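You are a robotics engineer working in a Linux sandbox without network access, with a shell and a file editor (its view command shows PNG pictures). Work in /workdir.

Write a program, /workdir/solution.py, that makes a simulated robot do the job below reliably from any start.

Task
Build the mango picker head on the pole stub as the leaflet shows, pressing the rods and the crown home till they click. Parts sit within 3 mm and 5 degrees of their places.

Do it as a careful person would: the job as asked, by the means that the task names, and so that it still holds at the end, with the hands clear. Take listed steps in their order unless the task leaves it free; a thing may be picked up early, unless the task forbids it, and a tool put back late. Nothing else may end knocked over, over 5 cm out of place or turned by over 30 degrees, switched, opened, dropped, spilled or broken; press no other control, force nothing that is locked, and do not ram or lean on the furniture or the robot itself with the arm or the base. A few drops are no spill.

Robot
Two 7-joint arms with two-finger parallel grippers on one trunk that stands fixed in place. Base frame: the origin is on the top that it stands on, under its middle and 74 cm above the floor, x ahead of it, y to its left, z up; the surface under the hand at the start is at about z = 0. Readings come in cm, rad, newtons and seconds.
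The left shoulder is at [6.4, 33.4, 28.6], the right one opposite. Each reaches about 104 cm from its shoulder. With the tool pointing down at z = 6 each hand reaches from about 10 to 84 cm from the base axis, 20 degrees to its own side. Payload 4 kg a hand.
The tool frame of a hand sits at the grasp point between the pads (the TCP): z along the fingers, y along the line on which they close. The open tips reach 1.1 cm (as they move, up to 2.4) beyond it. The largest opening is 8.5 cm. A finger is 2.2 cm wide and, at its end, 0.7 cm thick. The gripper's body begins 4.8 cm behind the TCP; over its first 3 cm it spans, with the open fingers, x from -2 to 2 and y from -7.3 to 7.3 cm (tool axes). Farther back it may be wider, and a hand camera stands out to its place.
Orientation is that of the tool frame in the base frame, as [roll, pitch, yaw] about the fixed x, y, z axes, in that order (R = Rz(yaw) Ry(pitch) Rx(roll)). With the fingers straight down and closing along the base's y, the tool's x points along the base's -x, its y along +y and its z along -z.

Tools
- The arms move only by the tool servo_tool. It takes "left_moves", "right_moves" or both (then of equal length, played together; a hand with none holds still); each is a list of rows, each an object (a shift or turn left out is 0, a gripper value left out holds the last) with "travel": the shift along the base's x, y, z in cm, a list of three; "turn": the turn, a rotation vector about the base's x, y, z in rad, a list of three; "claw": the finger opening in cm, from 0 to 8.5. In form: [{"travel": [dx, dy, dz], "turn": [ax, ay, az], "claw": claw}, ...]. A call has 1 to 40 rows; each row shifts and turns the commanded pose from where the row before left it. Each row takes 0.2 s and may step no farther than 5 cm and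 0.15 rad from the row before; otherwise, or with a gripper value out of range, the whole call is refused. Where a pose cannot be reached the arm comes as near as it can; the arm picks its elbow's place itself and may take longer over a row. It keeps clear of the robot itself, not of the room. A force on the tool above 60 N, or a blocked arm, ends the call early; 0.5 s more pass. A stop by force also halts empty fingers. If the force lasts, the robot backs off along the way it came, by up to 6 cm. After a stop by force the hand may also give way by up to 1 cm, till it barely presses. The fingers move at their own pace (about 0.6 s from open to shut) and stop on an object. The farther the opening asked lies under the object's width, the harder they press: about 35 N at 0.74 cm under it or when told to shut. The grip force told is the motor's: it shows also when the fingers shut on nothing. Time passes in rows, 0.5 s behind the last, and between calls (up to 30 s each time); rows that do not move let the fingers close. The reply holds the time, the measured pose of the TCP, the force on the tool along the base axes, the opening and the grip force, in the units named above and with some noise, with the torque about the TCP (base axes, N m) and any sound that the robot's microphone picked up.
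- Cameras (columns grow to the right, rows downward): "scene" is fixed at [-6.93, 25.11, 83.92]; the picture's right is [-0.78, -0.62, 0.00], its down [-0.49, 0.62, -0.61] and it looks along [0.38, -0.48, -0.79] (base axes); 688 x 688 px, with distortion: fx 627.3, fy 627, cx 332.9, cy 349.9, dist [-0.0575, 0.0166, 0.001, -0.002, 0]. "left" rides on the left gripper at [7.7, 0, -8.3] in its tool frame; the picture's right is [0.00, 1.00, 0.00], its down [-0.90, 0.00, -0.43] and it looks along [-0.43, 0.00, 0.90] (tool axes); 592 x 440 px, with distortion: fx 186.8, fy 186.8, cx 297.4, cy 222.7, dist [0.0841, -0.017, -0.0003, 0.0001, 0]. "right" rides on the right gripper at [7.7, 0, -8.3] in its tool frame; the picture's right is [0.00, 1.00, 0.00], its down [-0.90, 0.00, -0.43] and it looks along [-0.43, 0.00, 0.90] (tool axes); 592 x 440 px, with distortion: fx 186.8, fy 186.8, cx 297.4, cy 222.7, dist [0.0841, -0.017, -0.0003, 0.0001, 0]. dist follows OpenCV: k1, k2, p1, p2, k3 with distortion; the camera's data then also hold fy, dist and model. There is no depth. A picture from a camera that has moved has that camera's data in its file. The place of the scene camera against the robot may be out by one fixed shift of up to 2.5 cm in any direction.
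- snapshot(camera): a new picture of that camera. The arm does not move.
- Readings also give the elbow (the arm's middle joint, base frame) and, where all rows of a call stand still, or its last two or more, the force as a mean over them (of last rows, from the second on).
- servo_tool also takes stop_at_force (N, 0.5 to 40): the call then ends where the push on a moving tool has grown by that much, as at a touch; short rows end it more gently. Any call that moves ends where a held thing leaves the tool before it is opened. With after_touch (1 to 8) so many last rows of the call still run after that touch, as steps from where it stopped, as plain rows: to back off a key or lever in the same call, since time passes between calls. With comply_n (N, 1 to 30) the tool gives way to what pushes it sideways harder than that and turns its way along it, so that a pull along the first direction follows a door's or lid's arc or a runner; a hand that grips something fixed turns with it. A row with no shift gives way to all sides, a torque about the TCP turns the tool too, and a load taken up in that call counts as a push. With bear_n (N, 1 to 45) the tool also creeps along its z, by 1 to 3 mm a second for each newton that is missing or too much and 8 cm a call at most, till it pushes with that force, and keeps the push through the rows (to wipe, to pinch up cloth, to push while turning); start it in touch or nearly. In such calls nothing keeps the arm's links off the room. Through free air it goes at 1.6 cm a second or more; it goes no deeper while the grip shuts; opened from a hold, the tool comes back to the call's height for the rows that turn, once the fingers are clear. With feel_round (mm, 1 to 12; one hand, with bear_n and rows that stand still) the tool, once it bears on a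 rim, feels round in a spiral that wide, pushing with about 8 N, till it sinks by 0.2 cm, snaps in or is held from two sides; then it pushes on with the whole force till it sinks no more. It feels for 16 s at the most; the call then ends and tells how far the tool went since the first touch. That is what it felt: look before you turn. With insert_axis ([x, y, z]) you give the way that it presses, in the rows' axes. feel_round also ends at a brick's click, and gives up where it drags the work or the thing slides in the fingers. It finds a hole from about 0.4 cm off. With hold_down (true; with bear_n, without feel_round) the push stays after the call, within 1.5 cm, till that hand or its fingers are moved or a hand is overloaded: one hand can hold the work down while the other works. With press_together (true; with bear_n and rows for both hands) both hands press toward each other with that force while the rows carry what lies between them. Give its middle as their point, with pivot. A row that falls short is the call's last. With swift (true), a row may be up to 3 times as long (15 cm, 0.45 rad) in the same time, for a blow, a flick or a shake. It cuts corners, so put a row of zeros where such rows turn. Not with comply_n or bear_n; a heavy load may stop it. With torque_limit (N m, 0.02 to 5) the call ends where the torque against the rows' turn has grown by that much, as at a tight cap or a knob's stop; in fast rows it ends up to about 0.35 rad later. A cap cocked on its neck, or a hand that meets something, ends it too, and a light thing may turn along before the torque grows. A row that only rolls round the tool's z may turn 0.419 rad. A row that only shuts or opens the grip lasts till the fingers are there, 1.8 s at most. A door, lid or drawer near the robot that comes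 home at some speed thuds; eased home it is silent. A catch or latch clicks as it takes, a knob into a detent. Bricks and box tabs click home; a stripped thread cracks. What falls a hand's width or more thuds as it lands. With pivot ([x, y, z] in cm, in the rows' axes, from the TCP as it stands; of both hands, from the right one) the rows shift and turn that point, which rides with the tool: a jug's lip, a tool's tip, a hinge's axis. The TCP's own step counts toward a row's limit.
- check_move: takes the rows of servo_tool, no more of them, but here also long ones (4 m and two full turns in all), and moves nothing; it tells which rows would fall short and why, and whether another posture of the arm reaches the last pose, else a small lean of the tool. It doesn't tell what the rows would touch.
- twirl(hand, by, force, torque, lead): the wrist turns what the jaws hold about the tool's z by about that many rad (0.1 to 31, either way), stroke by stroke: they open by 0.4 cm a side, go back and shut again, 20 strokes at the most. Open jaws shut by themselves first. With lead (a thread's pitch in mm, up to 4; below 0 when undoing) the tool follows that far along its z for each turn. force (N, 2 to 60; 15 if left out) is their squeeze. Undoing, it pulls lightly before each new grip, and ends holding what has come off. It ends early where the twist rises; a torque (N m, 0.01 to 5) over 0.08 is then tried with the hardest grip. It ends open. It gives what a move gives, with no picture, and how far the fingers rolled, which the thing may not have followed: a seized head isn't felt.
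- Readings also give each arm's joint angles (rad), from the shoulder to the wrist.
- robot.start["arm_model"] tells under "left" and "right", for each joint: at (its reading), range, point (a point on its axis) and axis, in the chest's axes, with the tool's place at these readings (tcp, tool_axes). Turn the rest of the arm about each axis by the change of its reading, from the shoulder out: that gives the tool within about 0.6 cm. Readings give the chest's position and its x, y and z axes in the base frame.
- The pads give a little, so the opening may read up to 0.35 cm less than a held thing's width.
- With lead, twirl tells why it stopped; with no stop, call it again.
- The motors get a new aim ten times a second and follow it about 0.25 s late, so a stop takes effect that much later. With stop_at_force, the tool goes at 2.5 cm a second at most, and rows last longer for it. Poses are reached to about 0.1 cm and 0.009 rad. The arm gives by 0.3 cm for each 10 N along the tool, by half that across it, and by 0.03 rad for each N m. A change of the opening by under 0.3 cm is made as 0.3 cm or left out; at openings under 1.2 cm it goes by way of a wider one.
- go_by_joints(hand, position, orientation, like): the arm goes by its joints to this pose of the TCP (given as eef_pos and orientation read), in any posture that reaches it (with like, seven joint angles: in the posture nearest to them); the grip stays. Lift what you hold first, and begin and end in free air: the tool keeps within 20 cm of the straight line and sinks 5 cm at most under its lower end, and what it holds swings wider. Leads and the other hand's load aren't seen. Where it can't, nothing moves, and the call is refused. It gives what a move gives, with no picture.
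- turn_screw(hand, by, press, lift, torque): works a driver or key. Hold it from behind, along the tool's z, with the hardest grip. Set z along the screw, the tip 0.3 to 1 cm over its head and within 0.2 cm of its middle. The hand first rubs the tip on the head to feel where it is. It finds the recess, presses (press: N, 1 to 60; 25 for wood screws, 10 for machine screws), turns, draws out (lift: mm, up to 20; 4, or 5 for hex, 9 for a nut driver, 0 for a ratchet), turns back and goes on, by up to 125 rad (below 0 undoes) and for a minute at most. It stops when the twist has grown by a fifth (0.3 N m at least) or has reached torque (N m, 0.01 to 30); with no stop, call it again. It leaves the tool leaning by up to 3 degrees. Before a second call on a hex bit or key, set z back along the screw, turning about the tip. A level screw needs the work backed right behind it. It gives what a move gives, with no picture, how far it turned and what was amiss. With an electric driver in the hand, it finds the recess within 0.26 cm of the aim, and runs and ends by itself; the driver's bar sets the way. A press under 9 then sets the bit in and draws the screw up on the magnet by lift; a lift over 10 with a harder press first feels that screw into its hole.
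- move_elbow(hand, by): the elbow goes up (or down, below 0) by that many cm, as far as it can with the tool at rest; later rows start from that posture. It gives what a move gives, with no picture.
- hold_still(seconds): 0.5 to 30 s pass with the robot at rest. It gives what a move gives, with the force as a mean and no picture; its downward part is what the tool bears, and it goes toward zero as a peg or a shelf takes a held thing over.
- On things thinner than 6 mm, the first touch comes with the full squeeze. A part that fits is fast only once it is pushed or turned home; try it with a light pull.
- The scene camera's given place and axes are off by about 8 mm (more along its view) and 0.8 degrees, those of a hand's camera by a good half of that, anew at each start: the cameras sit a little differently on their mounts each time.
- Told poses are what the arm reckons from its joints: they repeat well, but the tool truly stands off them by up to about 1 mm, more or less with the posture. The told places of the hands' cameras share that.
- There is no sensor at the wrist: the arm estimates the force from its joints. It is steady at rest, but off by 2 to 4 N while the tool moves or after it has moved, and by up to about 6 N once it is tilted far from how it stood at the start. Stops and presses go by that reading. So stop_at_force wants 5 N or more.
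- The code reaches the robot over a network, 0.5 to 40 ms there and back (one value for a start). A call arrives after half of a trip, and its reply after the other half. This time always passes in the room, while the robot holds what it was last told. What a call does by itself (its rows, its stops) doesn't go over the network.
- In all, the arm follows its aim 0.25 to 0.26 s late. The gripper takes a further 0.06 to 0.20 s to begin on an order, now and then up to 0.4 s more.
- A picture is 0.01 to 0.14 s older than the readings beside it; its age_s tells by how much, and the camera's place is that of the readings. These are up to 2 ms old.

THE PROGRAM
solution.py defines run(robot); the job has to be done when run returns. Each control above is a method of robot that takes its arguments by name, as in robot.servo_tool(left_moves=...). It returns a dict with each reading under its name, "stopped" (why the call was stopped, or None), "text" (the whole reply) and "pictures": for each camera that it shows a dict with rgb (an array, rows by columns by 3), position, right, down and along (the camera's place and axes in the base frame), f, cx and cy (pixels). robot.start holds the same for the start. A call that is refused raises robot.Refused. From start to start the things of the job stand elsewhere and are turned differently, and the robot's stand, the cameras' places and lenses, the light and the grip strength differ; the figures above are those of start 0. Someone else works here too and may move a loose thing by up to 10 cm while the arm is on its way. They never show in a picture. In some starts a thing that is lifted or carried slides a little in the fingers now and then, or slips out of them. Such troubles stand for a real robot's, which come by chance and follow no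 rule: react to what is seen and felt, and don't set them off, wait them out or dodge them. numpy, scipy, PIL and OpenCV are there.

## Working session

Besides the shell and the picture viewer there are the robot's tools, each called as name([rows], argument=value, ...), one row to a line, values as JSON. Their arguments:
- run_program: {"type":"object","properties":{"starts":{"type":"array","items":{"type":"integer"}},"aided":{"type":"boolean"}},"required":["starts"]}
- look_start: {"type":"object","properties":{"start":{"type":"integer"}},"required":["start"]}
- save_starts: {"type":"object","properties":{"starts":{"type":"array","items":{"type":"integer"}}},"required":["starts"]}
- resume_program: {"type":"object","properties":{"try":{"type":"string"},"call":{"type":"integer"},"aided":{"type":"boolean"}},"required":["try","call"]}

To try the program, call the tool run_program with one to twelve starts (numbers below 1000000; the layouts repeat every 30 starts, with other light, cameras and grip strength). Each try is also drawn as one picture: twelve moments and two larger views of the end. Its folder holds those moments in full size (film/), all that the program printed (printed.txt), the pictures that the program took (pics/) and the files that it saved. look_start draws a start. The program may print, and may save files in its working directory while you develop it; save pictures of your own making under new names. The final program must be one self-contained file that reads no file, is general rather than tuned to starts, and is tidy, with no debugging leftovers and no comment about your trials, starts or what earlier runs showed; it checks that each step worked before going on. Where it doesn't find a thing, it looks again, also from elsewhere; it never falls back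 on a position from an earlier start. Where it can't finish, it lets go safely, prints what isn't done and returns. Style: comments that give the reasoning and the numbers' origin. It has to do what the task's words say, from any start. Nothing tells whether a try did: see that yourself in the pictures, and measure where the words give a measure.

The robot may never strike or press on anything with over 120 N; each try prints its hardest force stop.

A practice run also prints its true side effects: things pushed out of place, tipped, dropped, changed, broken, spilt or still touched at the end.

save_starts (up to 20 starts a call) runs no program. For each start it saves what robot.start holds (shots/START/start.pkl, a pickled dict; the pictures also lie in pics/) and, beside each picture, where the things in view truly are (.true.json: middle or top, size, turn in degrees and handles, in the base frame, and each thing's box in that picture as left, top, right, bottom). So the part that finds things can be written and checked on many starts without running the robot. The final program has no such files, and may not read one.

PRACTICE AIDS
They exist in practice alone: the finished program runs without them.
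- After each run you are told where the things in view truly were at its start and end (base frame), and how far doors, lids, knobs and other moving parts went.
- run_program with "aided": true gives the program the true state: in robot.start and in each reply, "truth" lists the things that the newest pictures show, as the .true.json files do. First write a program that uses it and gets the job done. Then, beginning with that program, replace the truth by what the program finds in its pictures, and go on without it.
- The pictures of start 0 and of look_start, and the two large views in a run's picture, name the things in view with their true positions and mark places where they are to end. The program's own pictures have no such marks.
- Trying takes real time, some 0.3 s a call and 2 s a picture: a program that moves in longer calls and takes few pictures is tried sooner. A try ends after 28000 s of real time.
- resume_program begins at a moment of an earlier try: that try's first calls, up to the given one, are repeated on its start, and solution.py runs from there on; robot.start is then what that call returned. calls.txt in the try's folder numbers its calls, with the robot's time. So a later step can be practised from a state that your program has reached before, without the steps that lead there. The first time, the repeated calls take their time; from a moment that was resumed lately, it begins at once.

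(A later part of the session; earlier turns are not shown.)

```bash
cd /workdir/dev; cat p2_vision.py; cat mk.sh; cat p9_log.py | head -130
```

```text
# ------------------------------------------------------------------ vision

def sample(image, uv):
    """The image at sub-pixel places; uv is rows x columns x 2."""
    uv = uv.astype(np.float32)
    return cv2.remap(image, uv[..., 0], uv[..., 1], cv2.INTER_LINEAR, borderMode=cv2.BORDER_REPLICATE)


def ramp(values, low, high):
    return np.clip((values - low) / (high - low), 0, 1)


class Camera:
    """What is learnt about one hand camera while working."""

    def __init__(self):
        self.mount = np.zeros(6)  # true minus told pose: shift and turn in the camera's axes
        self.wood = None  # the table's colour, which stands in for a white balance


class View:
    """One picture, with the gripper as it stood then."""

    def __init__(self, picture, camera, tool, opening):
        self.camera, self.tool = camera, tool
        axes = np.c_[picture["right"], picture["down"], picture["along"]]
        self.told = Pose(picture["position"], Rotation.from_matrix(axes).as_matrix())
        self.focal = np.array([picture["f"], picture.get("fy", picture["f"])])
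        self.centre = np.array([picture["cx"], picture["cy"]])
        self.dist = np.array(picture.get("dist", np.zeros(5)))
        self.gripper = Thing(gripper_shape(opening), tool)
        rgb = picture["rgb"].astype(np.float32)
        self.size = np.array(rgb.shape[1::-1])
        # Roots even out the grain between dark and bright; colour counts for more than shading.
        r, g, b = np.sqrt(cv2.GaussianBlur(rgb, (0, 0), 0.6) + 10).transpose(2, 0, 1)
        self.features = np.dstack([(r + g + b) / 3, 2 * (r - g), 1.5 * (b - g)])
        r, g, b = np.log(cv2.GaussianBlur(rgb, (0, 0), 0.8) + 8).transpose(2, 0, 1)
        self.tones = np.dstack([g, r + b - 2 * g, b - r])  # brightness, red against yellow, coolness
        self.blue = b
        self._colours = None

    def pose(self, mount=None):
        mount = self.camera.mount if mount is None else mount
        return self.told @ Pose(mount[:3], rot(mount[3:]))

    def project(self, points, mount=None):
        local = self.pose(mount).inv()(points)
        x, y = np.clip(local[:, :2] / np.maximum(local[:, 2:], 1e-3), -50, 50).T
        k1, k2, p1, p2, k3 = self.dist
        r2 = np.minimum(x * x + y * y, 4)  # the lens polynomial folds back outside the picture
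        gain = 1 + r2 * (k1 + r2 * (k2 + r2 * k3))
        return np.c_[x * gain + 2 * p1 * x * y + p2 * (r2 + 2 * x * x),
                     y * gain + 2 * p2 * x * y + p1 * (r2 + 2 * y * y)] * self.focal + self.centre

    def shows(self, uv):
        return ((uv > 3) & (uv < self.size - 4)).all(1)

    @property
    def colours(self):
        """Maps from 0 to 1 of the parts' colours, and "clear" where the gripper is not in the way.

        The limits lie between the tones measured on the parts and on the
        table, in logarithms relative to the table.
        """
        if self._colours is None:
            upper = self.tones[:250].reshape(-1, 3)[::7]  # the rows that the gripper leaves free
            if self.camera.wood is None:
                self.camera.wood = np.median(upper[upper[:, 2] < np.percentile(upper[:, 2], 60)], axis=0)
            woody = norm(upper[:, 1:] - self.camera.wood[1:]) < 0.15
            exposure = np.median(upper[woody, 0]) if woody.sum() > 500 else self.camera.wood[0]
            light, redness, cool = (self.tones - np.r_[exposure, self.camera.wood[1:]]).transpose(2, 0, 1)
            grey = ramp(cool, 0.15, 0.32) * (1 - ramp(np.abs(redness), 0.2, 0.3))
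            pale = ramp(light / 3 - redness, 0.04, 0.14) * (1 - ramp(-redness, 0.2, 0.3)) * (1 - grey)
            # A rod is a bright line under 13 pixels wide; wood grain stands out by less than 0.2 in blue.
            thin = cv2.morphologyEx(self.blue, cv2.MORPH_TOPHAT, np.ones((13, 13), np.uint8))
            self._colours = {
                "red": ramp(redness, 0.15, 0.3), "yellow": ramp(-redness, 0.2, 0.4), "grey": grey, "pale": pale,
                "dark": grey * ramp(-light, 0, 0.2), "paper": grey * ramp(light, -0.1, 0.1),
                "steel": grey * ramp(thin, 0.2, 0.45), "clear": np.ones_like(grey)}
            self._colours = {name: image.astype(np.float32) for name, image in self._colours.items()}
            self.ignore(self.gripper)
        return self._colours

    def ignore(self, thing):
        """Leaves the pixels that show the thing, and 8 more all round, out of the search by colour."""
        columns, rows = np.meshgrid(np.arange(0, self.size[0], 4), np.arange(0, self.size[1], 4))
        rays = np.c_[(np.c_[columns.ravel(), rows.ravel()] - self.centre) / self.focal, np.ones(rows.size)]
        covered = thing.hides(self.pose()(150 * rays), self.pose().p).reshape(rows.shape)
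        covered = cv2.dilate(covered.astype(np.uint8), np.ones((5, 5), np.uint8))
        self.colours["clear"] *= 1 - cv2.resize(covered, tuple(self.size), interpolation=cv2.INTER_NEAREST)


def colour_at(views, colour, points, least=1):
    """The mean of a colour at the points over the views that show them; less where fewer than least do."""
    total, seen = 0, 0
    for view in views:
        uv = view.project(points)
        u, v = np.clip(uv + 0.5, 0, view.size - 1).astype(int).T
        weight = view.shows(uv) * view.colours["clear"][v, u]
        total, seen = total + weight * view.colours[colour][v, u], seen + weight
    return total / np.maximum(seen, least)


def colour_search(part, views, centre, span):
    """The best three poses, with their scores, of a part that stands on the table within span of centre.

    The pictures are mapped onto level planes at the probes' heights, so that
    moving the part is a mere shift of those maps. What no picture shows adds nothing.
    """
    cell, pad = 0.5, int(2 * (part.radius + 8))
    size = 2 * int(span / cell) + 1
    steps = (np.arange(size + 2 * pad) - size // 2 - pad) * cell
    xs, ys = np.meshgrid(centre[0] + steps, centre[1] + steps, indexing="ij")
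    planes = {}

    def plane(colour, z):
        if (colour, z) not in planes:
            points = np.c_[xs.ravel(), ys.ravel(), np.full(xs.size, z)]
            planes[colour, z] = colour_at(views, colour, points).reshape(xs.shape)
        return planes[colour, z]

    yaws = np.arange(0, part.period - 1e-6, min(0.2, 1.2 / part.radius)) if part.period else [0.0]
    scores = np.zeros((len(yaws), size, size), np.float32)
    for score, yaw in zip(scores, yaws):
        for colour, points, weight in part.probes:
            for x, y, z in upright((0, 0, 0), yaw)(points):
                i, j = pad + round(x / cell), pad + round(y / cell)
                score += weight / len(points) * plane(colour, round(2 * z) / 2)[i:i + size, j:j + size]
    best, found = scores.max(0), []
    for _ in range(3):
        i, j = np.unravel_index(best.argmax(), best.shape)
        place = np.array([xs[pad + i, 0], ys[0, pad + j], 0])
        found.append((float(best[i, j]), upright(place, yaws[scores[:, i, j].argmax()])))
        best[max(i - 8, 0):i + 9, max(j - 8, 0):j + 9] = -9
    return found


class Match:
    """The picture's edges that lie within window pixels of a thing's outline."""

    def __init__(self, view, thing, window, others=(), visible=None):
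        self.view, self.part = view, thing.part
        eye = view.pose().p
        local, tangents = thing.part.outline(thing.pose.inv()(eye))
        points = thing.pose(local)
        uv = view.project(points)
        if visible is None:
            visible = view.shows(uv)
            for blocker in (view.gripper, thing, *others):
                if visible.any():
                    visible[visible] = ~blocker.hides(points[visible], eye)
        self.visible, self.local, uv = visible, local[visible], uv[visible]
        along = unit(view.project(points[visible] + 0.01 * tangents[visible] @ thing.pose.R.T) - uv)
        self.normals = np.c_[-along[:, 1], along[:, 0]]
        self.uv, self.weights, self.quality = uv, np.zeros(len(uv)), 0.0
        if len(uv) < 8:
            return
        offsets = np.arange(-window - 1.5, window + 1.6, 0.5)
        across = uv[:, None] + offsets[None, :, None] * self.normals[:, None]
        profile = sum(sample(view.features, across + k * along[:, None]) for k in (-1, 0, 1)) / 3
        step, offsets = norm(profile[:, 4:] - profile[:, :-4]), offsets[3:-3]
        before, here, after = step[:, :-2], step[:, 1:-1], step[:, 2:]
        merit = ((here > before) & (here >= after)) * here * np.exp(-(offsets / window) ** 2)
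        pick = np.arange(len(uv)), merit.argmax(1)
        a, b, c = before[pick], here[pick], after[pick]
        offset = offsets[pick[1]] + np.clip(0.25 * (a - c) / np.minimum(a - 2 * b + c, -1e-6), -0.5, 0.5)
        self.uv = uv + offset[:, None] * self.normals
        self.weights = (merit[pick] > 0) * ramp(b, 0.35, 1.85)  # grain alone stays under 0.35
        self.quality = float(np.mean(np.minimum(2.5 * self.weights, 1) * np.exp(-offset ** 2)))

    def misfit(self, pose, mount=None):
        return ((self.view.project(pose(self.local), mount) - self.uv) * self.normals).sum(1)


def robust_solve(residuals, weights, x, scale):
    """One reweighted Gauss-Newton step; x counts in standard deviations of its prior."""
    r = residuals(x)
    jacobian = np.array([(residuals(x + 1e-3 * e) - r) / 1e-3 for e in np.eye(len(x))]).T
    step = np.zeros(len(x))
    for _ in range(4):
        w = weights / (1 + ((r + jacobian @ step) / scale) ** 2)
        step = -np.linalg.solve(jacobian.T @ (jacobian * w[:, None]) + np.eye(len(x)), jacobian.T @ (w * r) + x)
    return x + step


ON_TABLE = (2, 2, 0, 0, 0, 0.3)  # spreads of shift and turn for a part that stands on a known level
WIDE = (8, 6, 4, 3, 2, 1.5)  # search windows in pixels, step by step
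SURE = 0.25  # share of a near thing's outline that must lie on edges; chance gives under 0.2


def fit(thing, views, spread, windows, others=(), axes=None, pivot=None):
    """The pose at which the thing's outline lies on the edges, and the share of the outline found.

    spread says how far it may be off, along and about the axes through pivot.
    """
    axes = np.eye(3) if axes is None else axes
    pivot = thing.middle if pivot is None else pivot
    free = np.diag(np.array(spread, float))[:, np.array(spread) > 0]

    def pose(x):
        twist = free @ x
        return thing.pose.turned(axes @ twist[3:], pivot).shifted(axes @ twist[:3])

    x, visible = np.zeros(free.shape[1]), [None] * len(views)
    for k, window in enumerate((*windows, 1.5)):
        if k == len(windows) - 2:
            visible = [None] * len(views)
        moved = Thing(thing.part, pose(x))
        matches = [Match(view, moved, window, others, seen) for view, seen in zip(views, visible)]
        visible = [match.visible for match in matches]
        weights = np.concatenate([match.weights for match in matches])
        if k == len(windows) or len(weights) < 8:
            break
        x = robust_solve(lambda x: np.concatenate([match.misfit(pose(x)) for match in matches]),
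                         weights, x, 0.3 * window)
    return moved.pose, sum(match.quality * len(match.weights) for match in matches) / max(len(weights), 1)


def find(part, views, centre, span, others=(), spread=ON_TABLE):
    """The pose of a part that stands on the table within span of centre, or None.

    A true match has a colour score over 0.55 and 30 % of its outline on edges
    even from afar; wood grain and the leaflet's drawings fall short in one of the two.
    """
    best, best_merit = None, 0
    for score, start in colour_search(part, views, centre, span):
        if score < 0.4 or any(other.distance(start(Z * part.height / 2)[None])[0] < 0 for other in others):
            continue
        # Colour tells nothing of the hub's turn, so the outline is tried every 15 degrees.
        for turn in np.arange(4 if part is HUB else 1) * SIXTH / 4:
            pose, quality = fit(Thing(part, start @ upright((0, 0, 0), turn)), views, spread, WIDE, others)
            if quality > 0.2 and score + 2 * quality > max(best_merit, 1.1):
                best, best_merit = pose, score + 2 * quality
    return best


def distinct(part, poses, count):
    """The first count of the poses that differ in place or lean."""
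    kept, middle = [], Z * part.height / 2
    for pose in poses:
        if all(norm(pose(middle) - old(middle)) > 1.5 or pose.axis @ old.axis < 0.95 for old in kept):
            kept.append(pose)
        if len(kept) == count:
            break
    return kept


def colour_guesses(part, views, centre, span, others):
    """Poses of a part in any attitude that its colour suggests, the likeliest first.

    Random points that have the colour from several sides seed random poses,
    the best of which then climb to the best agreement with the probes.
    """
    rng, middle = np.random.default_rng(0), Z * part.height / 2
    colour, marks, _ = part.probes[0]
    points = rng.uniform((-span, -span, 0), (span, span, 1), (10 ** 6, 3)) + centre * (1, 1, 0)
    points[:, 2] = 28 * points[:, 2] ** 2  # up to the top of the head, and densest on the table
    strength = colour_at(views, colour, points, 2)
    seeds = points[np.argsort(-strength)[:min(np.sum(strength > 0.4), 20000)]]
    for other in others:
        seeds = seeds[other.distance(seeds) > 0.15] if len(seeds) else seeds
    if not len(seeds):
        return []

    def score(R, middles):
        total = 0
        for colour, probes, weight in part.probes:
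            points = (probes - middle) @ R.transpose(0, 2, 1) + middles[:, None]
            values = colour_at(views, colour, points.reshape(-1, 3), 2).reshape(len(R), -1)
            total = total + weight * (values * (points[..., 2] > -0.3)).mean(1)
        return total

    def ranked(R, middles, least):
        scores = score(R, middles)
        return (Pose(middles[k] - R[k] @ middle, R[k]) for k in np.argsort(-scores)[:1000] if scores[k] > least)

    R = Rotation.random(20000, 0).as_matrix()
    if part in (ROD, CUSHION):  # their outlines are the same either way up
        R[R[:, 2, 2] < 0, :, 1:] *= -1
    middles = rng.choice(seeds, len(R)) - (R @ (rng.choice(marks, len(R)) - middle)[..., None])[..., 0]
    starts = distinct(part, ranked(R, middles, -9), 60)
    R, middles = np.array([pose.R for pose in starts]), np.array([pose(middle) for pose in starts])
    for step in np.geomspace(1, 0.1, 12):
        noise = rng.normal(0, step, (len(R), 30, 6)) * (np.arange(30) > 0)[:, None]  # the first of 30 stays put
        R = rot(0.2 * noise[..., 3:].reshape(-1, 3)) @ np.repeat(R, 30, 0)
        middles = (middles[:, None] + noise[..., :3]).reshape(-1, 3)
        best = 30 * np.arange(len(starts)) + score(R, middles).reshape(-1, 30).argmax(1)
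        R, middles = R[best], middles[best]
    guesses = distinct(part, ranked(R, middles, 0.3), 12)
    if part is ROD:  # of a standing rod only the top is bright
        tops = seeds[seeds[:, 2] > ROD_LENGTH - 0.5]
        guesses += distinct(part, (Pose(top - Z * ROD_LENGTH) for top in tops[:1000]), 8)
    if part is CUSHION and guesses:  # its dark blot tells little of which way it has rolled
        rolled = Pose(R=rot(Y * PI / 2)) @ Pose(-middle)
        guesses += [upright(guesses[0](middle), yaw) @ rolled for yaw in np.arange(8) * PI / 8]
    return guesses


def settled(part, pose):
    """The pose laid exactly on the table if it nearly is so: a rod along it, another part on its foot or its top."""
    ends = pose([0 * Z, part.height * Z])
    if part is ROD and np.abs(ends[:, 2] - part.radius).max() < 0.3:
        return Pose(np.r_[pose.p[:2], part.radius], swing(pose.axis, unit(pose.axis * (1, 1, 0))) @ pose.R)
    if part is not ROD and ends[:, 2].min() < 0.8 and norm(pose.axis[:2]) < 0.12:
        foot = np.r_[ends.mean(0)[:2], part.height * (pose.axis[2] < 0)]
        return Pose(foot, swing(pose.axis, Z * np.sign(pose.axis[2])) @ pose.R)
    return pose


def hole_seen(pose, views):
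    """Above 0 if the cushion's hole is seen where that pose has it, below 0 if a plain face is seen there."""
    matches = [Match(view, Thing(HOLE, pose), 1.5) for view in views if unit(pose.p - view.pose().p) @ pose.axis > 0.6]
    return sum(match.quality - SURE for match in matches if match.visible.all())


def find_fallen(part, views, centre, span, others, hints=()):
    """The pose of a part that may lie anyhow, also on other things, or None. Hints are poses worth trying."""
    best, best_merit = None, 0.4
    for guess in [*hints, *colour_guesses(part, views, centre, span, others)]:
        for turn in np.arange(4 if part is HUB else 1) * SIXTH / 4:
            start = guess @ upright((0, 0, 0), turn)
            spread = (1, 1, 1, 0.2, 0.2, 0.2 * bool(part.period))
            pose, quality = fit(Thing(part, start), views, spread, WIDE, others, axes=start.R)
            # A mere coincidence of edges does not hold from every side, or it floats, or lies in something else.
            matches = [Match(view, Thing(part, pose), 1.5, others) for view in views]
            shares = [match.quality for match in matches if match.visible.mean() > 0.2]
            points = placed(pose, part.balls)
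            gaps = np.min([points[:, 2]] + [other.distance(points[:, :3]) for other in others], axis=0)
            rests = (gaps - points[:, 3]).min() < 0.6 and np.median(gaps) > 0.15
            if len(shares) >= 2 and rests and (quality + min(shares)) / 2 > best_merit:
                best, best_merit = settled(part, pose), (quality + min(shares)) / 2
    if best and part is CUSHION:  # on its side it shows neither face well; then the hints decide
        best = max(part.either_way(best),
                   key=lambda pose: hole_seen(pose, views) + sum(0.1 * pose.axis @ hint.axis for hint in hints))
    return best


def calibrate(camera, matches, stub, others):
    """Solves for the camera's mount from the stub's edges as seen from several sides.

    Returns the stub's pose and the share of its outline found in the worst view.
    """
    first = upright(stub.p * (1, 1, 0), stub.yaw)
    spread = np.array([0.5, 0.5, 0.8, 0.01, 0.01, 0.01, 2, 2, 0.1, 0.1])  # of the mount as told, then of the stub

    def unpack(x):
        x = x * spread
        return x[:6], first.turned(Z * x[9], first.p).shifted(x[6:9])

    def residuals(x):
        mount, pose = unpack(x)
        return np.concatenate([match.misfit(pose, mount) for match in matches])

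    x = np.zeros(10)
    for scale in (20, 3, 1, 0.6, 0.45, 0.45):
        x = robust_solve(residuals, np.concatenate([match.weights for match in matches]), x, scale)
        camera.mount, stub = unpack(x)
        if scale <= 1:
            matches = [Match(match.view, Thing(STUB, stub), 1.5, others) for match in matches]
    return stub, min(match.quality for match in matches)
#!/bin/bash
# mk.sh [final | extra.py]
cd /workdir/dev
if [ "$1" = final ]; then cat p1_shapes.py p2_vision.py p3_motion.py p4_task.py > ../solution.py
else cat p1_shapes.py p2_vision.py p3_motion.py p4_task.py p9_log.py $1 > ../solution.py; fi
python3 -c "exec(open('/workdir/solution.py').read())" && wc -l ../solution.py


# ---- development logging only
import functools, sys, time
_S = {"truth": None, "t": 0, "n": 0, "pic": 0}
def _f(a, n=2): return np.round(np.asarray(a, float), n).tolist()
def _pose(p): return f"{_f(p.p)} yaw {np.degrees(p.yaw):.1f} lean {np.degrees(p.lean):.1f}" if p is not None else "None"
_NAMES = {"hub": "picker hub", "cushion": "fruit cushion", "crown": "finger crown", "rod": "basket rod", "rod block": "rod block", "leaflet": "leaflet"}
def _true(part, pose):
    c = pose(Z * part.height / 2)
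    ts = [t for t in _S["truth"] or [] if t["name"] == _NAMES.get(part.name)]
    if not ts: return ""
    t = min(ts, key=lambda t: norm(np.array(t["centre"]) - c))
    return f" | err {_f(c - t['centre'])} dyaw {wrap(np.degrees(pose.yaw) - t['yaw'], np.degrees(part.period) or 1e-9):.1f} tilt {t['tilt']} z {t['foot_top_z']}"
_DROP = {}   # part name -> (chance, most)
_S.update(job=None, held=None, left=None, drops={})
def _inject(k):
    job = _S["job"]
    if not job or not job.held: _S["held"] = None; return False
    part = job.work.part; name = part.name
    if not _S["held"]:
        _S["held"] = True
        chance, most, rows = _DROP.get(name, (0, 0, 2))
        _S["left"] = int(_S["rng"].integers(1, rows)) if _S["rng"].random() < chance and _S["drops"].get(name, 0) < most and not _S.get("stray") else None
        _S["stray"] = False
    key = job.arm.side + "_moves"; rows = k[key]
    if _S["left"] is None or "claw" in rows[0]: return False
    if len(k) > 1: _S["left"] = 0
    if _S["left"] >= len(rows): _S["left"] -= len(rows); return False
    n = min(_S["left"], 28); _S["left"] = None; _S["drops"][name] = _S["drops"].get(name, 0) + 1
    hold = HOLDS[part]; wide = max(job.arm.opening, hold.width) + 0.7
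    k.pop("stop_at_force", None)
    k[key] = rows[:n] + [dict(r, claw=wide) for r in (rows + [{}] * 3)[n:n + 3]] + [{}] * 3 + [{"claw": hold.shut}]
    print(f"!! INJECT drop of {name} at row {n}/{len(rows)} #{_S['n']}"); _S["stray"] = True
    return True
_init = Job.__init__
def _new_init(self, robot):
    _init(self, robot); _S["job"] = self
    _S["rng"] = np.random.default_rng(int(robot.start["pictures"]["scene"]["rgb"].sum()))
Job.__init__ = _new_init
def _tell(name):
    for t in _S["truth"] or []:
        if t["name"] == _NAMES.get(name) and (name != "rod" or abs(t["centre"][2] - 6.3) > 0.15): print("  TRUTH", name, t["centre"], "yaw", t["yaw"], "tilt", t["tilt"], t["foot_top_z"])
class _Spy:
    def __init__(s, robot): s.r = robot; s.start = robot.start; s.Refused = robot.Refused
    def __getattr__(s, name):
        def call(**k):
            dropped = name == "servo_tool" and _inject(k)
            r = getattr(s.r, name)(**k); _S["n"] += 1
            if dropped: r["stopped"] = "INJECTED: the held thing left the tool"
            if "truth" in r: _S["truth"] = r["truth"]
            if name == "snapshot":
                _S["pic"] += 1; return r
            side = k.get("hand") or ("left" if "left_moves" in k else "right")
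            if f"{side}_eef_pos" in r:
                rows = k.get(f"{side}_moves", [])
                opts = {a: b for a, b in k.items() if a in ("stop_at_force", "bear_n", "feel_round")}
                if rows and "claw" in rows[-1]: opts["claw"] = rows[-1]["claw"]
                ex = {a: b for a, b in r.items() if not a.startswith(("left_", "right_", "chest", "stopped in", "left j", "right j")) and a not in ("text", "pictures", "truth", "t", "stopped")}
                q = r[f"{side}_joint angles"]
                print(f"   #{_S['n']} t{r['t']:.0f} {side[0]} {name[:5]} {len(rows)} {opts or ''} p{r[side + '_eef_pos']} F{r[side + '_contact_force']} w{r[side + '_grip_width']}/{r[side + '_finger_force']} el{r[side + '_elbow']} q3 {q[2]:.2f} q7 {q[6]:.2f} {ex or ''} {('STOP ' + r['stopped'][:110]) if r['stopped'] else ''}")
            return r
        return call
_fit, _find, _look, _cal = fit, find, Arm.look, calibrate
_depth = [0]
def fit(thing, views, *a, **k):
    pose, q = _fit(thing, views, *a, **k)
    if not _depth[0]: print(f"  fit {thing.part.name} q{q:.2f} {_pose(pose)} moved {_f(pose.p - thing.pose.p)}{_true(thing.part, pose)}")
    return pose, q
def find(part, views, *a, **k):
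    _depth[0] += 1
    try: pose = _find(part, views, *a, **k)
    finally: _depth[0] -= 1
    print(f"  find {part.name} in {len(views)}: {_pose(pose)}{_true(part, pose) if pose else ''}")
    return pose
_fallen = find_fallen
def find_fallen(part, views, *a, **k):
    global fit
    keep, seen = fit, []
    def fit(thing, *a, **k):
        pose, q = _fit(thing, *a, **k); seen.append((round(q, 2), _f(pose(Z * part.height / 2), 1), round(np.degrees(pose.lean)))); return pose, q
    t = time.process_time()
    try: pose = _fallen(part, views, *a, **k)
    finally: fit = keep
    print(f"  fallen {part.name} in {len(views)} {time.process_time() - t:.1f}s: {_pose(pose)}{_true(part, pose) if pose else ''}\n    cands {len(seen)} {sorted(seen)[::-1][:6]}")
    _tell(part.name)
    print(f"found {part.name}: {pose and (_f(pose(Z * part.height / 2), 1), round(np.degrees(pose.lean)))} {_true(part, pose)[:60] if pose else ''}")
    return pose
def calibrate(camera, *a):
    pose, q = _cal(camera, *a); print(f"  cal q{q:.2f} {_pose(pose)} mount {_f(camera.mount[:3])} {_f(camera.mount[3:] * 1000, 1)}"); return pose, q
def _logged_look(self):
    v = _look(self); print(f"  PIC {_S['pic']} #{_S['n']} {self.side} w {self.opening} mount {_f(self.camera.mount, 4)} tool {_f(self.pose.p)} {_f(rotvec(self.pose.R), 4)}"); return v
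Arm.look = _logged_look
def _wrap(name):
    f = getattr(Job, name)
    @functools.wraps(f)
    def g(self, *a, **k):
        print(f"> {name} {' '.join(getattr(x, 'name', None) or getattr(getattr(x, 'part', None), 'name', '') for x in a)} #{_S['n']}")
        try: r = f(self, *a, **k)
        except Trouble as e:
            if not getattr(e, "told", 0): print(f"  TROUBLE in {name}: {e}"); e.told = 1
            raise
        if name == "choose": print("  chose", r[0].side, "pitch", round(float(np.arccos(min(1, -r[1].R[2, 2]))), 2))
        elif r is not None and not isinstance(r, (Thing, Pose)): print(f"< {name} {r}")
        return r
    setattr(Job, name, g)
for _n in vars(Job).copy():
    if _n in ("survey", "search", "calibrate", "choose", "take", "set_in", "press", "let_go", "put_back", "lay_over", "withdraw", "refresh") or _n.startswith(("press_", "see_", "recover", "fit_")): _wrap(_n)
_run = run
def run(robot):
    import io, contextlib, traceback
    buf = io.StringIO(); t0 = time.process_time()
    with contextlib.redirect_stdout(buf):
        try: _run(_Spy(robot))
        except BaseException: print("!! CRASH", traceback.format_exc())
    open("log.txt", "w").write(buf.getvalue())
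    for line in buf.getvalue().splitlines():
        if line.startswith("!!") or not line.startswith((" ", ">", "<")): print(line[:130])
    print(f"calls {_S['n']} pics {_S['pic']} cpu {time.process_time() - t0:.0f}")
```

```bash
cd /workdir; ls runs | tail -30; grep -n -B6 -A10 "move_" runs/023_*/log.txt | cut -c1-230 | grep -v "fit \|PIC" | head -70; cat dev/x_flip.py dev/x_inj.py
```

```text
016_start7
017_start24
018_start0
018_start1
018_start2
018_start29
018_start3
018_start4
018_start5
018_start6
019_start0
019_start29
019_start5
019_start8
020_start13
020_start29
020_start5
020_start8
021_start0
021_start13
021_start29
021_start5
022_start0
022_start13
022_start5
022_start7
023_start0
023_start13
023_start5
023_start7
runs/023_start0/log.txt-81-Mishap with the hub: INJECTED flip
runs/023_start0/log.txt-82-> recover  #42
runs/023_start0/log.txt-83-   #43 t108 l servo 1 {'claw': 3.0} p[56.53, 20.94, 8.34] F[0.5, 1.8, 0.3] w3.0/0.0 el[46.01, 46.0, 30.01] q3 -0.29 q7 -0.83  
runs/023_start0/log.txt-84-> search hub #43
runs/023_start0/log.txt-85-   #44 t112 l servo 16  p[56.58, 20.94, 32.08] F[0.4, 2.2, -0.5] w3.0/0.0 el[41.9, 47.31, 45.29] q3 -0.46 q7 -1.15  
runs/023_start0/log.txt-86-   #45 t118 l servo 30  p[53.5, 21.78, 32.06] F[-1.9, 1.1, -0.3] w3.0/0.0 el[7.2, 32.88, 70.63] q3 0.34 q7 -3.08 {'left hand out of reach, approached as far as the arm can': 'row 16 (row 16: joint 5, 7 a
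runs/023_start0/log.txt:87:   #46 t118 l move_ 0  p[53.51, 21.78, 32.03] F[-2.2, 1.1, -0.5] w3.0/0.0 el[7.2, 32.88, 70.63] q3 0.33 q7 -3.08 {'left hand out of reach, approached as far as the arm can': 'row 1'} 
runs/023_start0/log.txt-88-   #47 t127 l servo 16  p[51.7, 22.34, 32.0] F[0.6, 0.0, 1.1] w3.0/0.1 el[29.18, -0.29, 39.69] q3 2.39 q7 -3.06 {'left hand out of reach, approached as far as the arm can': 'row 10 (row 10: joint 6, 7 at
runs/023_start0/log.txt:89:   #48 t128 l move_ 0  p[51.69, 22.37, 32.0] F[0.6, -0.1, 1.2] w3.0/0.1 el[29.18, -0.29, 39.69] q3 2.39 q7 -3.06 {'left hand out of reach, approached as far as the arm can': 'row 1'} 
runs/023_start0/log.txt-90-   #49 t129 l servo 8  p[51.59, 22.53, 31.93] F[0.6, 0.0, 1.3] w3.0/0.1 el[29.18, -0.29, 39.69] q3 2.39 q7 -3.06 {'left hand out of reach, approached as far as the arm can': 'row 2 (row 2: joint 6, 7 at 
runs/023_start0/log.txt-91-   #50 t130 l servo 6  p[51.5, 22.68, 33.17] F[-0.3, -0.3, 0.3] w3.0/0.0 el[29.11, 0.01, 40.81] q3 2.40 q7 -3.06 {'left hand out of reach, approached as far as the arm can': 'row 2 (row 2: joint 6, 7 at 
runs/023_start0/log.txt-92-   #51 t142 l go_by 0  p[35.99, 15.98, 39.97] F[1.1, 0.3, 0.4] w3.0/0.0 el[8.7, 32.0, 70.59] q3 0.04 q7 -2.08  
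runs/023_start0/log.txt-93-   #52 t144 l servo 10  p[50.41, 22.61, 32.06] F[-0.6, 0.2, 0.4] w3.0/0.0 el[20.41, 29.38, 67.9] q3 0.07 q7 -1.68  
runs/023_start0/log.txt-95-   #54 t146 l servo 8  p[53.36, 21.01, 32.01] F[-0.9, -0.4, 0.8] w3.0/0.0 el[23.49, 30.01, 66.72] q3 -0.08 q7 -0.95  
runs/023_start0/log.txt-97-   #56 t149 l servo 12  p[53.21, 15.47, 32.04] F[-0.3, 1.6, 0.5] w3.0/0.1 el[25.7, 30.69, 65.7] q3 -0.38 q7 0.23  
runs/023_start0/log.txt-99-   #58 t152 l servo 12  p[47.78, 14.63, 32.04] F[0.4, -0.6, 1.4] w3.0/0.1 el[23.61, 34.71, 66.8] q3 -0.73 q7 1.46  
--
runs/023_start13/log.txt-112-   #57 t149 l servo 1  p[51.91, 28.0, 11.58] F[0.2, -0.5, 0.7] w3.39/0.0 el[35.19, 14.0, 52.21] q3 1.28 q7 -0.99  
runs/023_start13/log.txt-113-   #58 t153 l servo 18 {'stop_at_force': 8} p[51.89, 26.36, 6.51] F[0.0, -1.0, 1.6] w3.39/0.1 el[36.41, 12.6, 49.3] q3 1.22 q7 -0.95  
runs/023_start13/log.txt-114-   #59 t154 l servo 1 {'claw': 0.0} p[51.89, 26.36, 6.52] F[-0.1, -1.1, 1.8] w1.79/40.8 el[36.41, 12.62, 49.39] q3 1.22 q7 -0.95  
runs/023_start13/log.txt-115-   #60 t155 l servo 2  p[51.89, 26.38, 8.49] F[0.3, -0.9, -1.5] w1.79/40.4 el[35.59, 12.79, 50.69] q3 1.24 q7 -0.97  
runs/023_start13/log.txt-116-   #61 t165 l servo 40  p[48.16, 21.48, 9.8] F[0.3, -1.7, 0.8] w1.79/40.5 el[28.3, 28.69, 63.99] q3 -0.07 q7 3.01  
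runs/023_start13/log.txt-117-   #62 t168 l servo 25  p[47.12, 20.44, 9.78] F[-0.1, -1.7, -2.0] w1.79/40.6 el[47.12, 39.4, 35.41] q3 -1.65 q7 3.06 {'left hand out of reach, approached as far as the arm can': 'row 11 (row 11: joint 
runs/023_start13/log.txt:118:   #63 t169 l move_ 0  p[47.1, 20.42, 9.78] F[-0.2, -1.6, -1.8] w1.79/40.9 el[46.99, 39.4, 35.4] q3 -1.65 q7 3.06 {'left hand out of reach, approached as far as the arm can': 'row 1'} 
runs/023_start13/log.txt-119-   #64 t172 l servo 40  p[47.0, 20.38, 9.89] F[-0.6, -1.3, -1.8] w1.79/41.0 el[47.0, 39.8, 35.51] q3 -1.66 q7 3.06 {'left hand out of reach, approached as far as the arm can': 'row 2 (row 2: joint 6, 7
runs/023_start13/log.txt:120:   #65 t173 l move_ 0  p[47.0, 20.39, 9.85] F[-0.5, -1.3, -1.9] w1.79/40.6 el[47.02, 39.7, 35.51] q3 -1.66 q7 3.06 {'left hand out of reach, approached as far as the arm can': 'row 1'} 
runs/023_start13/log.txt-121-   #66 t175 l servo 40  p[46.92, 20.34, 9.82] F[-0.3, -1.1, -1.7] w1.79/40.6 el[47.0, 39.9, 35.0] q3 -1.67 q7 3.06 {'left hand out of reach, approached as far as the arm can': 'row 2 (row 2: joint 6, 7
runs/023_start13/log.txt-122-   #67 t176 l servo 21  p[46.72, 20.36, 11.91] F[-1.2, -1.8, -2.0] w1.79/40.6 el[46.7, 39.91, 36.69] q3 -1.69 q7 3.06 {'left hand out of reach, approached as far as the arm can': 'row 2 (row 2: joint 6
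runs/023_start13/log.txt-123-   #68 t179 l servo 40  p[46.59, 20.3, 9.78] F[-0.6, -1.2, -1.2] w1.79/40.2 el[47.0, 40.69, 34.31] q3 -1.71 q7 3.06 {'left hand out of reach, approached as far as the arm can': 'row 2 (row 2: joint 6, 
runs/023_start13/log.txt-124-Mishap with the hub: the arm is at the end of its joints' range
runs/023_start13/log.txt-125-> recover  #68
runs/023_start13/log.txt-126-   #69 t180 l servo 3  p[46.38, 20.24, 12.27] F[0.1, -0.3, -1.3] w1.79/40.8 el[46.61, 40.51, 36.82] q3 -1.72 q7 3.06 {'left hand out of reach, approached as far as the arm can': 'row 3 (row 3: joint 6,
runs/023_start13/log.txt-127-> set_in  #69
runs/023_start13/log.txt-128-   #70 t181 l servo 19  p[46.15, 19.78, 12.2] F[-0.1, -0.4, -0.2] w1.79/40.8 el[46.71, 40.69, 36.19] q3 -1.75 q7 3.06 {'left hand out of reach, approached as far as the arm can': 'row 2 (row 2: joint 6
runs/023_start13/log.txt:129:   #71 t182 l move_ 0  p[46.14, 19.78, 12.18] F[-0.2, -0.4, -0.2] w1.79/40.4 el[46.71, 40.69, 36.19] q3 -1.75 q7 3.06 {'left hand out of reach, approached as far as the arm can': 'row 1'} 
runs/023_start13/log.txt-130-   #72 t183 l servo 19  p[45.88, 19.29, 12.27] F[-0.2, -0.6, 0.0] w1.79/40.5 el[46.71, 40.72, 35.89] q3 -1.77 q7 3.06 {'left hand out of reach, approached as far as the arm can': 'row 2 (row 2: joint 6
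runs/023_start13/log.txt:131:   #73 t184 l move_ 0  p[45.82, 19.22, 12.2] F[0.2, -1.1, 0.1] w1.79/40.9 el[46.8, 40.7, 35.8] q3 -1.77 q7 3.06 {'left hand out of reach, approached as far as the arm can': 'row 1'} 
runs/023_start13/log.txt-132-   #74 t185 l servo 17  p[45.56, 18.69, 12.18] F[0.7, -1.1, -0.2] w1.79/40.7 el[46.9, 40.6, 35.18] q3 -1.79 q7 3.06 {'left hand out of reach, approached as far as the arm can': 'row 2 (row 2: joint 6, 
runs/023_start13/log.txt-133-   #75 t186 l servo 19  p[45.35, 18.68, 14.36] F[0.2, -0.3, -1.2] w1.79/40.6 el[46.5, 40.58, 37.41] q3 -1.80 q7 3.06 {'left hand out of reach, approached as far as the arm can': 'row 2 (row 2: joint 6,
runs/023_start13/log.txt-134-   #76 t187 l servo 18  p[45.08, 18.14, 14.23] F[0.4, -0.6, 0.1] w1.79/41.1 el[46.62, 40.5, 36.88] q3 -1.82 q7 3.06 {'left hand out of reach, approached as far as the arm can': 'row 2 (row 2: joint 6, 
runs/023_start13/log.txt-135-  TROUBLE in set_in: the arm is at the end of its joints' range
runs/023_start13/log.txt-136-Mishap with the hub: the arm is at the end of its joints' range
runs/023_start13/log.txt-137-> recover  #76
runs/023_start13/log.txt-138-   #77 t188 l servo 3  p[45.01, 18.1, 15.45] F[-0.3, -0.9, -0.1] w1.79/40.7 el[46.4, 40.4, 37.92] q3 -1.83 q7 3.06 {'left hand out of reach, approached as far as the arm can': 'row 2 (row 2: joint 6, 7
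runs/023_start13/log.txt-139-> put_back  #77
runs/023_start13/log.txt-140-   #78 t190 l servo 23  p[31.91, 11.82, 11.82] F[0.3, -1.3, -0.5] w1.79/40.6 el[47.69, 36.5, 24.21] q3 -2.23 q7 3.06 {'left hand out of reach, approached as far as the arm can': 'row 9 (row 9: joint 6,
runs/023_start13/log.txt:141:   #79 t191 l move_ 0  p[31.94, 11.83, 11.82] F[0.3, -1.4, -0.6] w1.79/40.6 el[47.69, 36.61, 24.2] q3 -2.23 q7 3.06 {'left hand out of reach, approached as far as the arm can': 'row 1'} 
runs/023_start13/log.txt-142-   #80 t192 l servo 14  p[30.49, 11.47, 11.79] F[0.1, -1.4, -0.6] w1.79/41.2 el[47.69, 35.78, 23.19] q3 -2.26 q7 3.06 {'left hand out of reach, approached as far as the arm can': 'row 2 (row 2: joint 6
runs/023_start13/log.txt:143:   #81 t193 l move_ 0  p[30.52, 11.47, 11.79] F[0.1, -1.5, -0.7] w1.79/41.1 el[47.7, 35.9, 23.2] q3 -2.26 q7 3.06 {'left hand out of reach, approached as far as the arm can': 'row 1'} 
runs/023_start13/log.txt-144-   #82 t194 l servo 14  p[29.19, 11.32, 11.82] F[-0.1, -2.0, -1.1] w1.79/40.6 el[47.6, 35.31, 22.19] q3 -2.30 q7 3.06 {'left hand out of reach, approached as far as the arm can': 'row 2 (row 2: joint 6
runs/023_start13/log.txt-145-   #83 t197 l servo 19  p[28.97, 11.33, 25.83] F[1.4, -1.8, -1.4] w1.79/40.9 el[47.38, 35.31, 36.2] q3 -2.44 q7 3.06 {'left hand out of reach, approached as far as the arm can': 'row 10 (row 10: joint 
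runs/023_start13/log.txt-146-   #84 t213 l go_by 0  p[35.97, 16.02, 39.99] F[-0.1, -1.7, 0.0] w1.79/41.3 el[9.11, 32.19, 70.49] q3 -0.11 q7 -2.08  
runs/023_start13/log.txt-147-   #85 t219 l servo 26  p[10.02, 16.45, 10.25] F[-2.6, -2.6, -3.1] w1.79/40.7 el[38.4, 31.7, 55.4] q3 -0.66 q7 -0.65  
runs/023_start13/log.txt-148-   #86 t224 l servo 22 {'stop_at_force': 8} p[9.96, 16.4, 6.43] F[-1.6, -2.2, 0.2] w1.79/41.0 el[41.08, 30.61, 51.72] q3 -0.61 q7 -0.65  STOP stopped in row 21 (left hand): the force on the tool change
runs/023_start13/log.txt-149-> let_go  #86
runs/023_start13/log.txt-150-   #87 t224 l servo 1 {'claw': 3.0} p[9.95, 16.4, 6.42] F[-1.4, -2.1, -0.1] w2.96/0.1 el[41.08, 30.61, 51.72] q3 -0.61 q7 -0.65  
runs/023_start13/log.txt-151-   #88 t226 l servo 3  p[9.98, 16.4, 10.37] F[-2.8, -2.3, -1.0] w2.96/0.1 el[38.3, 31.9, 55.51] q3 -0.67 q7 -0.66  
runs/023_start13/log.txt-152-> search hub #88
runs/023_start13/log.txt-153-   #89 t229 l servo 15  p[9.96, 16.33, 31.95] F[-1.9, -2.4, -2.6] w2.96/0.1 el[19.59, 36.6, 68.2] q3 -0.93 q7 -0.70  
--
runs/023_start13/log.txt-238-Mishap with the cushion: INJECTED flip
runs/023_start13/log.txt-239-> recover  #139
runs/023_start13/log.txt-240-   #140 t364 l servo 1 {'claw': 7.0} p[50.53, 21.4, 9.11] F[-2.2, -2.7, 0.4] w6.98/0.0 el[45.98, 46.11, 29.81] q3 -0.53 q7 -0.81  
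runs/023_start13/log.txt-241-> search cushion #140
runs/023_start13/log.txt-242-   #141 t368 l servo 16  p[50.55, 21.49, 31.95] F[-2.1, -2.0, -0.2] w6.98/0.0 el[42.29, 52.29, 37.6] q3 -1.26 q7 -1.42  
runs/023_start13/log.txt-243-   #142 t374 l servo 32  p[49.79, 24.32, 31.81] F[0.4, -1.3, 1.9] w6.98/0.0 el[29.3, 0.2, 40.8] q3 -0.79 q7 -3.06 {'left hand out of reach, approached as far as the arm can': 'row 26 (row 26: joint 6, 
runs/023_start13/log.txt:244:   #143 t375 l move_ 0  p[49.77, 24.29, 31.86] F[0.4, -1.2, 1.7] w6.98/0.0 el[29.3, 0.21, 40.89] q3 -0.79 q7 -3.06 {'left hand out of reach, approached as far as the arm can': 'row 1'} 
runs/023_start13/log.txt-245-   #144 t376 l servo 8  p[49.67, 24.44, 31.86] F[0.5, -1.3, 1.5] w6.98/0.0 el[29.27, 0.21, 40.99] q3 -0.79 q7 -3.06 {'left hand out of reach, approached as far as the arm can': 'row 2 (row 2: joint 6, 
runs/023_start13/log.txt:246:   #145 t377 l move_ 0  p[49.67, 24.44, 31.86] F[0.5, -1.3, 1.6] w6.98/0.0 el[29.27, 0.21, 40.99] q3 -0.79 q7 -3.06 {'left hand out of reach, approached as far as the arm can': 'row 1'} 
runs/023_start13/log.txt-247-   #146 t378 l servo 8  p[49.63, 24.51, 31.75] F[0.8, -0.9, 1.5] w6.98/0.0 el[29.3, 0.21, 40.89] q3 -0.79 q7 -3.06 {'left hand out of reach, approached as far as the arm can': 'row 2 (row 2: joint 6, 7

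_FL = {HUB: HOLDS[HUB], CUSHION: HOLDS[CUSHION]}
for _p in _FL: HOLDS[_p] = replace(HOLDS[_p], pitches=(0.95,) if _p is HUB else (0.8,))
_set_in = Job.set_in
def _flip_set_in(self, place):
    part = self.work.part
    if part not in _FL: return _set_in(self, place)
    HOLDS[part] = _FL.pop(part); _N[part] = _N.get(part, 0) + 1
    arm, hold, grip = self.arm, HOLDS[part], self.held.inv()
    R = min((rot(side * (2.4 if part is HUB else 2.25) * grip.R[:, 1]) for side in (1, -1)), key=lambda R: R[2] @ grip.axis)
    tipped = Pose(-np.r_[R[:2, 2] * part.height / 2, (part.points @ R[2]).min()], R)
    for up in (1, 2, 3, 4, 5, 6, 7, 8, 9):
        poses = [upright(spot + up * Z, yaw) @ tipped for spot in grid(range(21, 56, 4), range(-28, 29, 4), (0,))
                 if all(thing.distance(spot[None] + Z / 2)[0] > part.radius + 2 for thing in self.scene) for yaw in np.arange(8) * PI / 4]
        effort, best = self.easiest(arm, [pose @ grip for pose in poses], hold.ajar, self.scene, 8)
        if effort < 9: break
    if effort == np.inf: return _set_in(self, place)
    self.travel(poses[best] @ grip)
    arm.play([{'claw': 8.5, 'travel': (-4 * arm.aim.axis).tolist()}] * 3 + [{}] * 4); arm.aim = arm.pose; arm.look(); arm.claw(hold.shut)
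    print("!! INJECT flip", part.name, up)
    t = [t for t in _S["truth"] if t["name"] == _NAMES[part.name]]
    if part is HUB and _N[part] < 3 and not (t and t[0]["tilt"] > 150): _FL[part] = HOLDS[part]; HOLDS[part] = replace(HOLDS[part], pitches=(0.95,))
    raise Trouble("INJECTED flip")
Job.set_in = _flip_set_in
STEPS[2:] = []; _N = {}; TRIES = 8

_DROP.update(hub=(0.7, 1, 20), cushion=(0.7, 1, 20), rod=(0.45, 2, 24), crown=(0.5, 1, 32))
```

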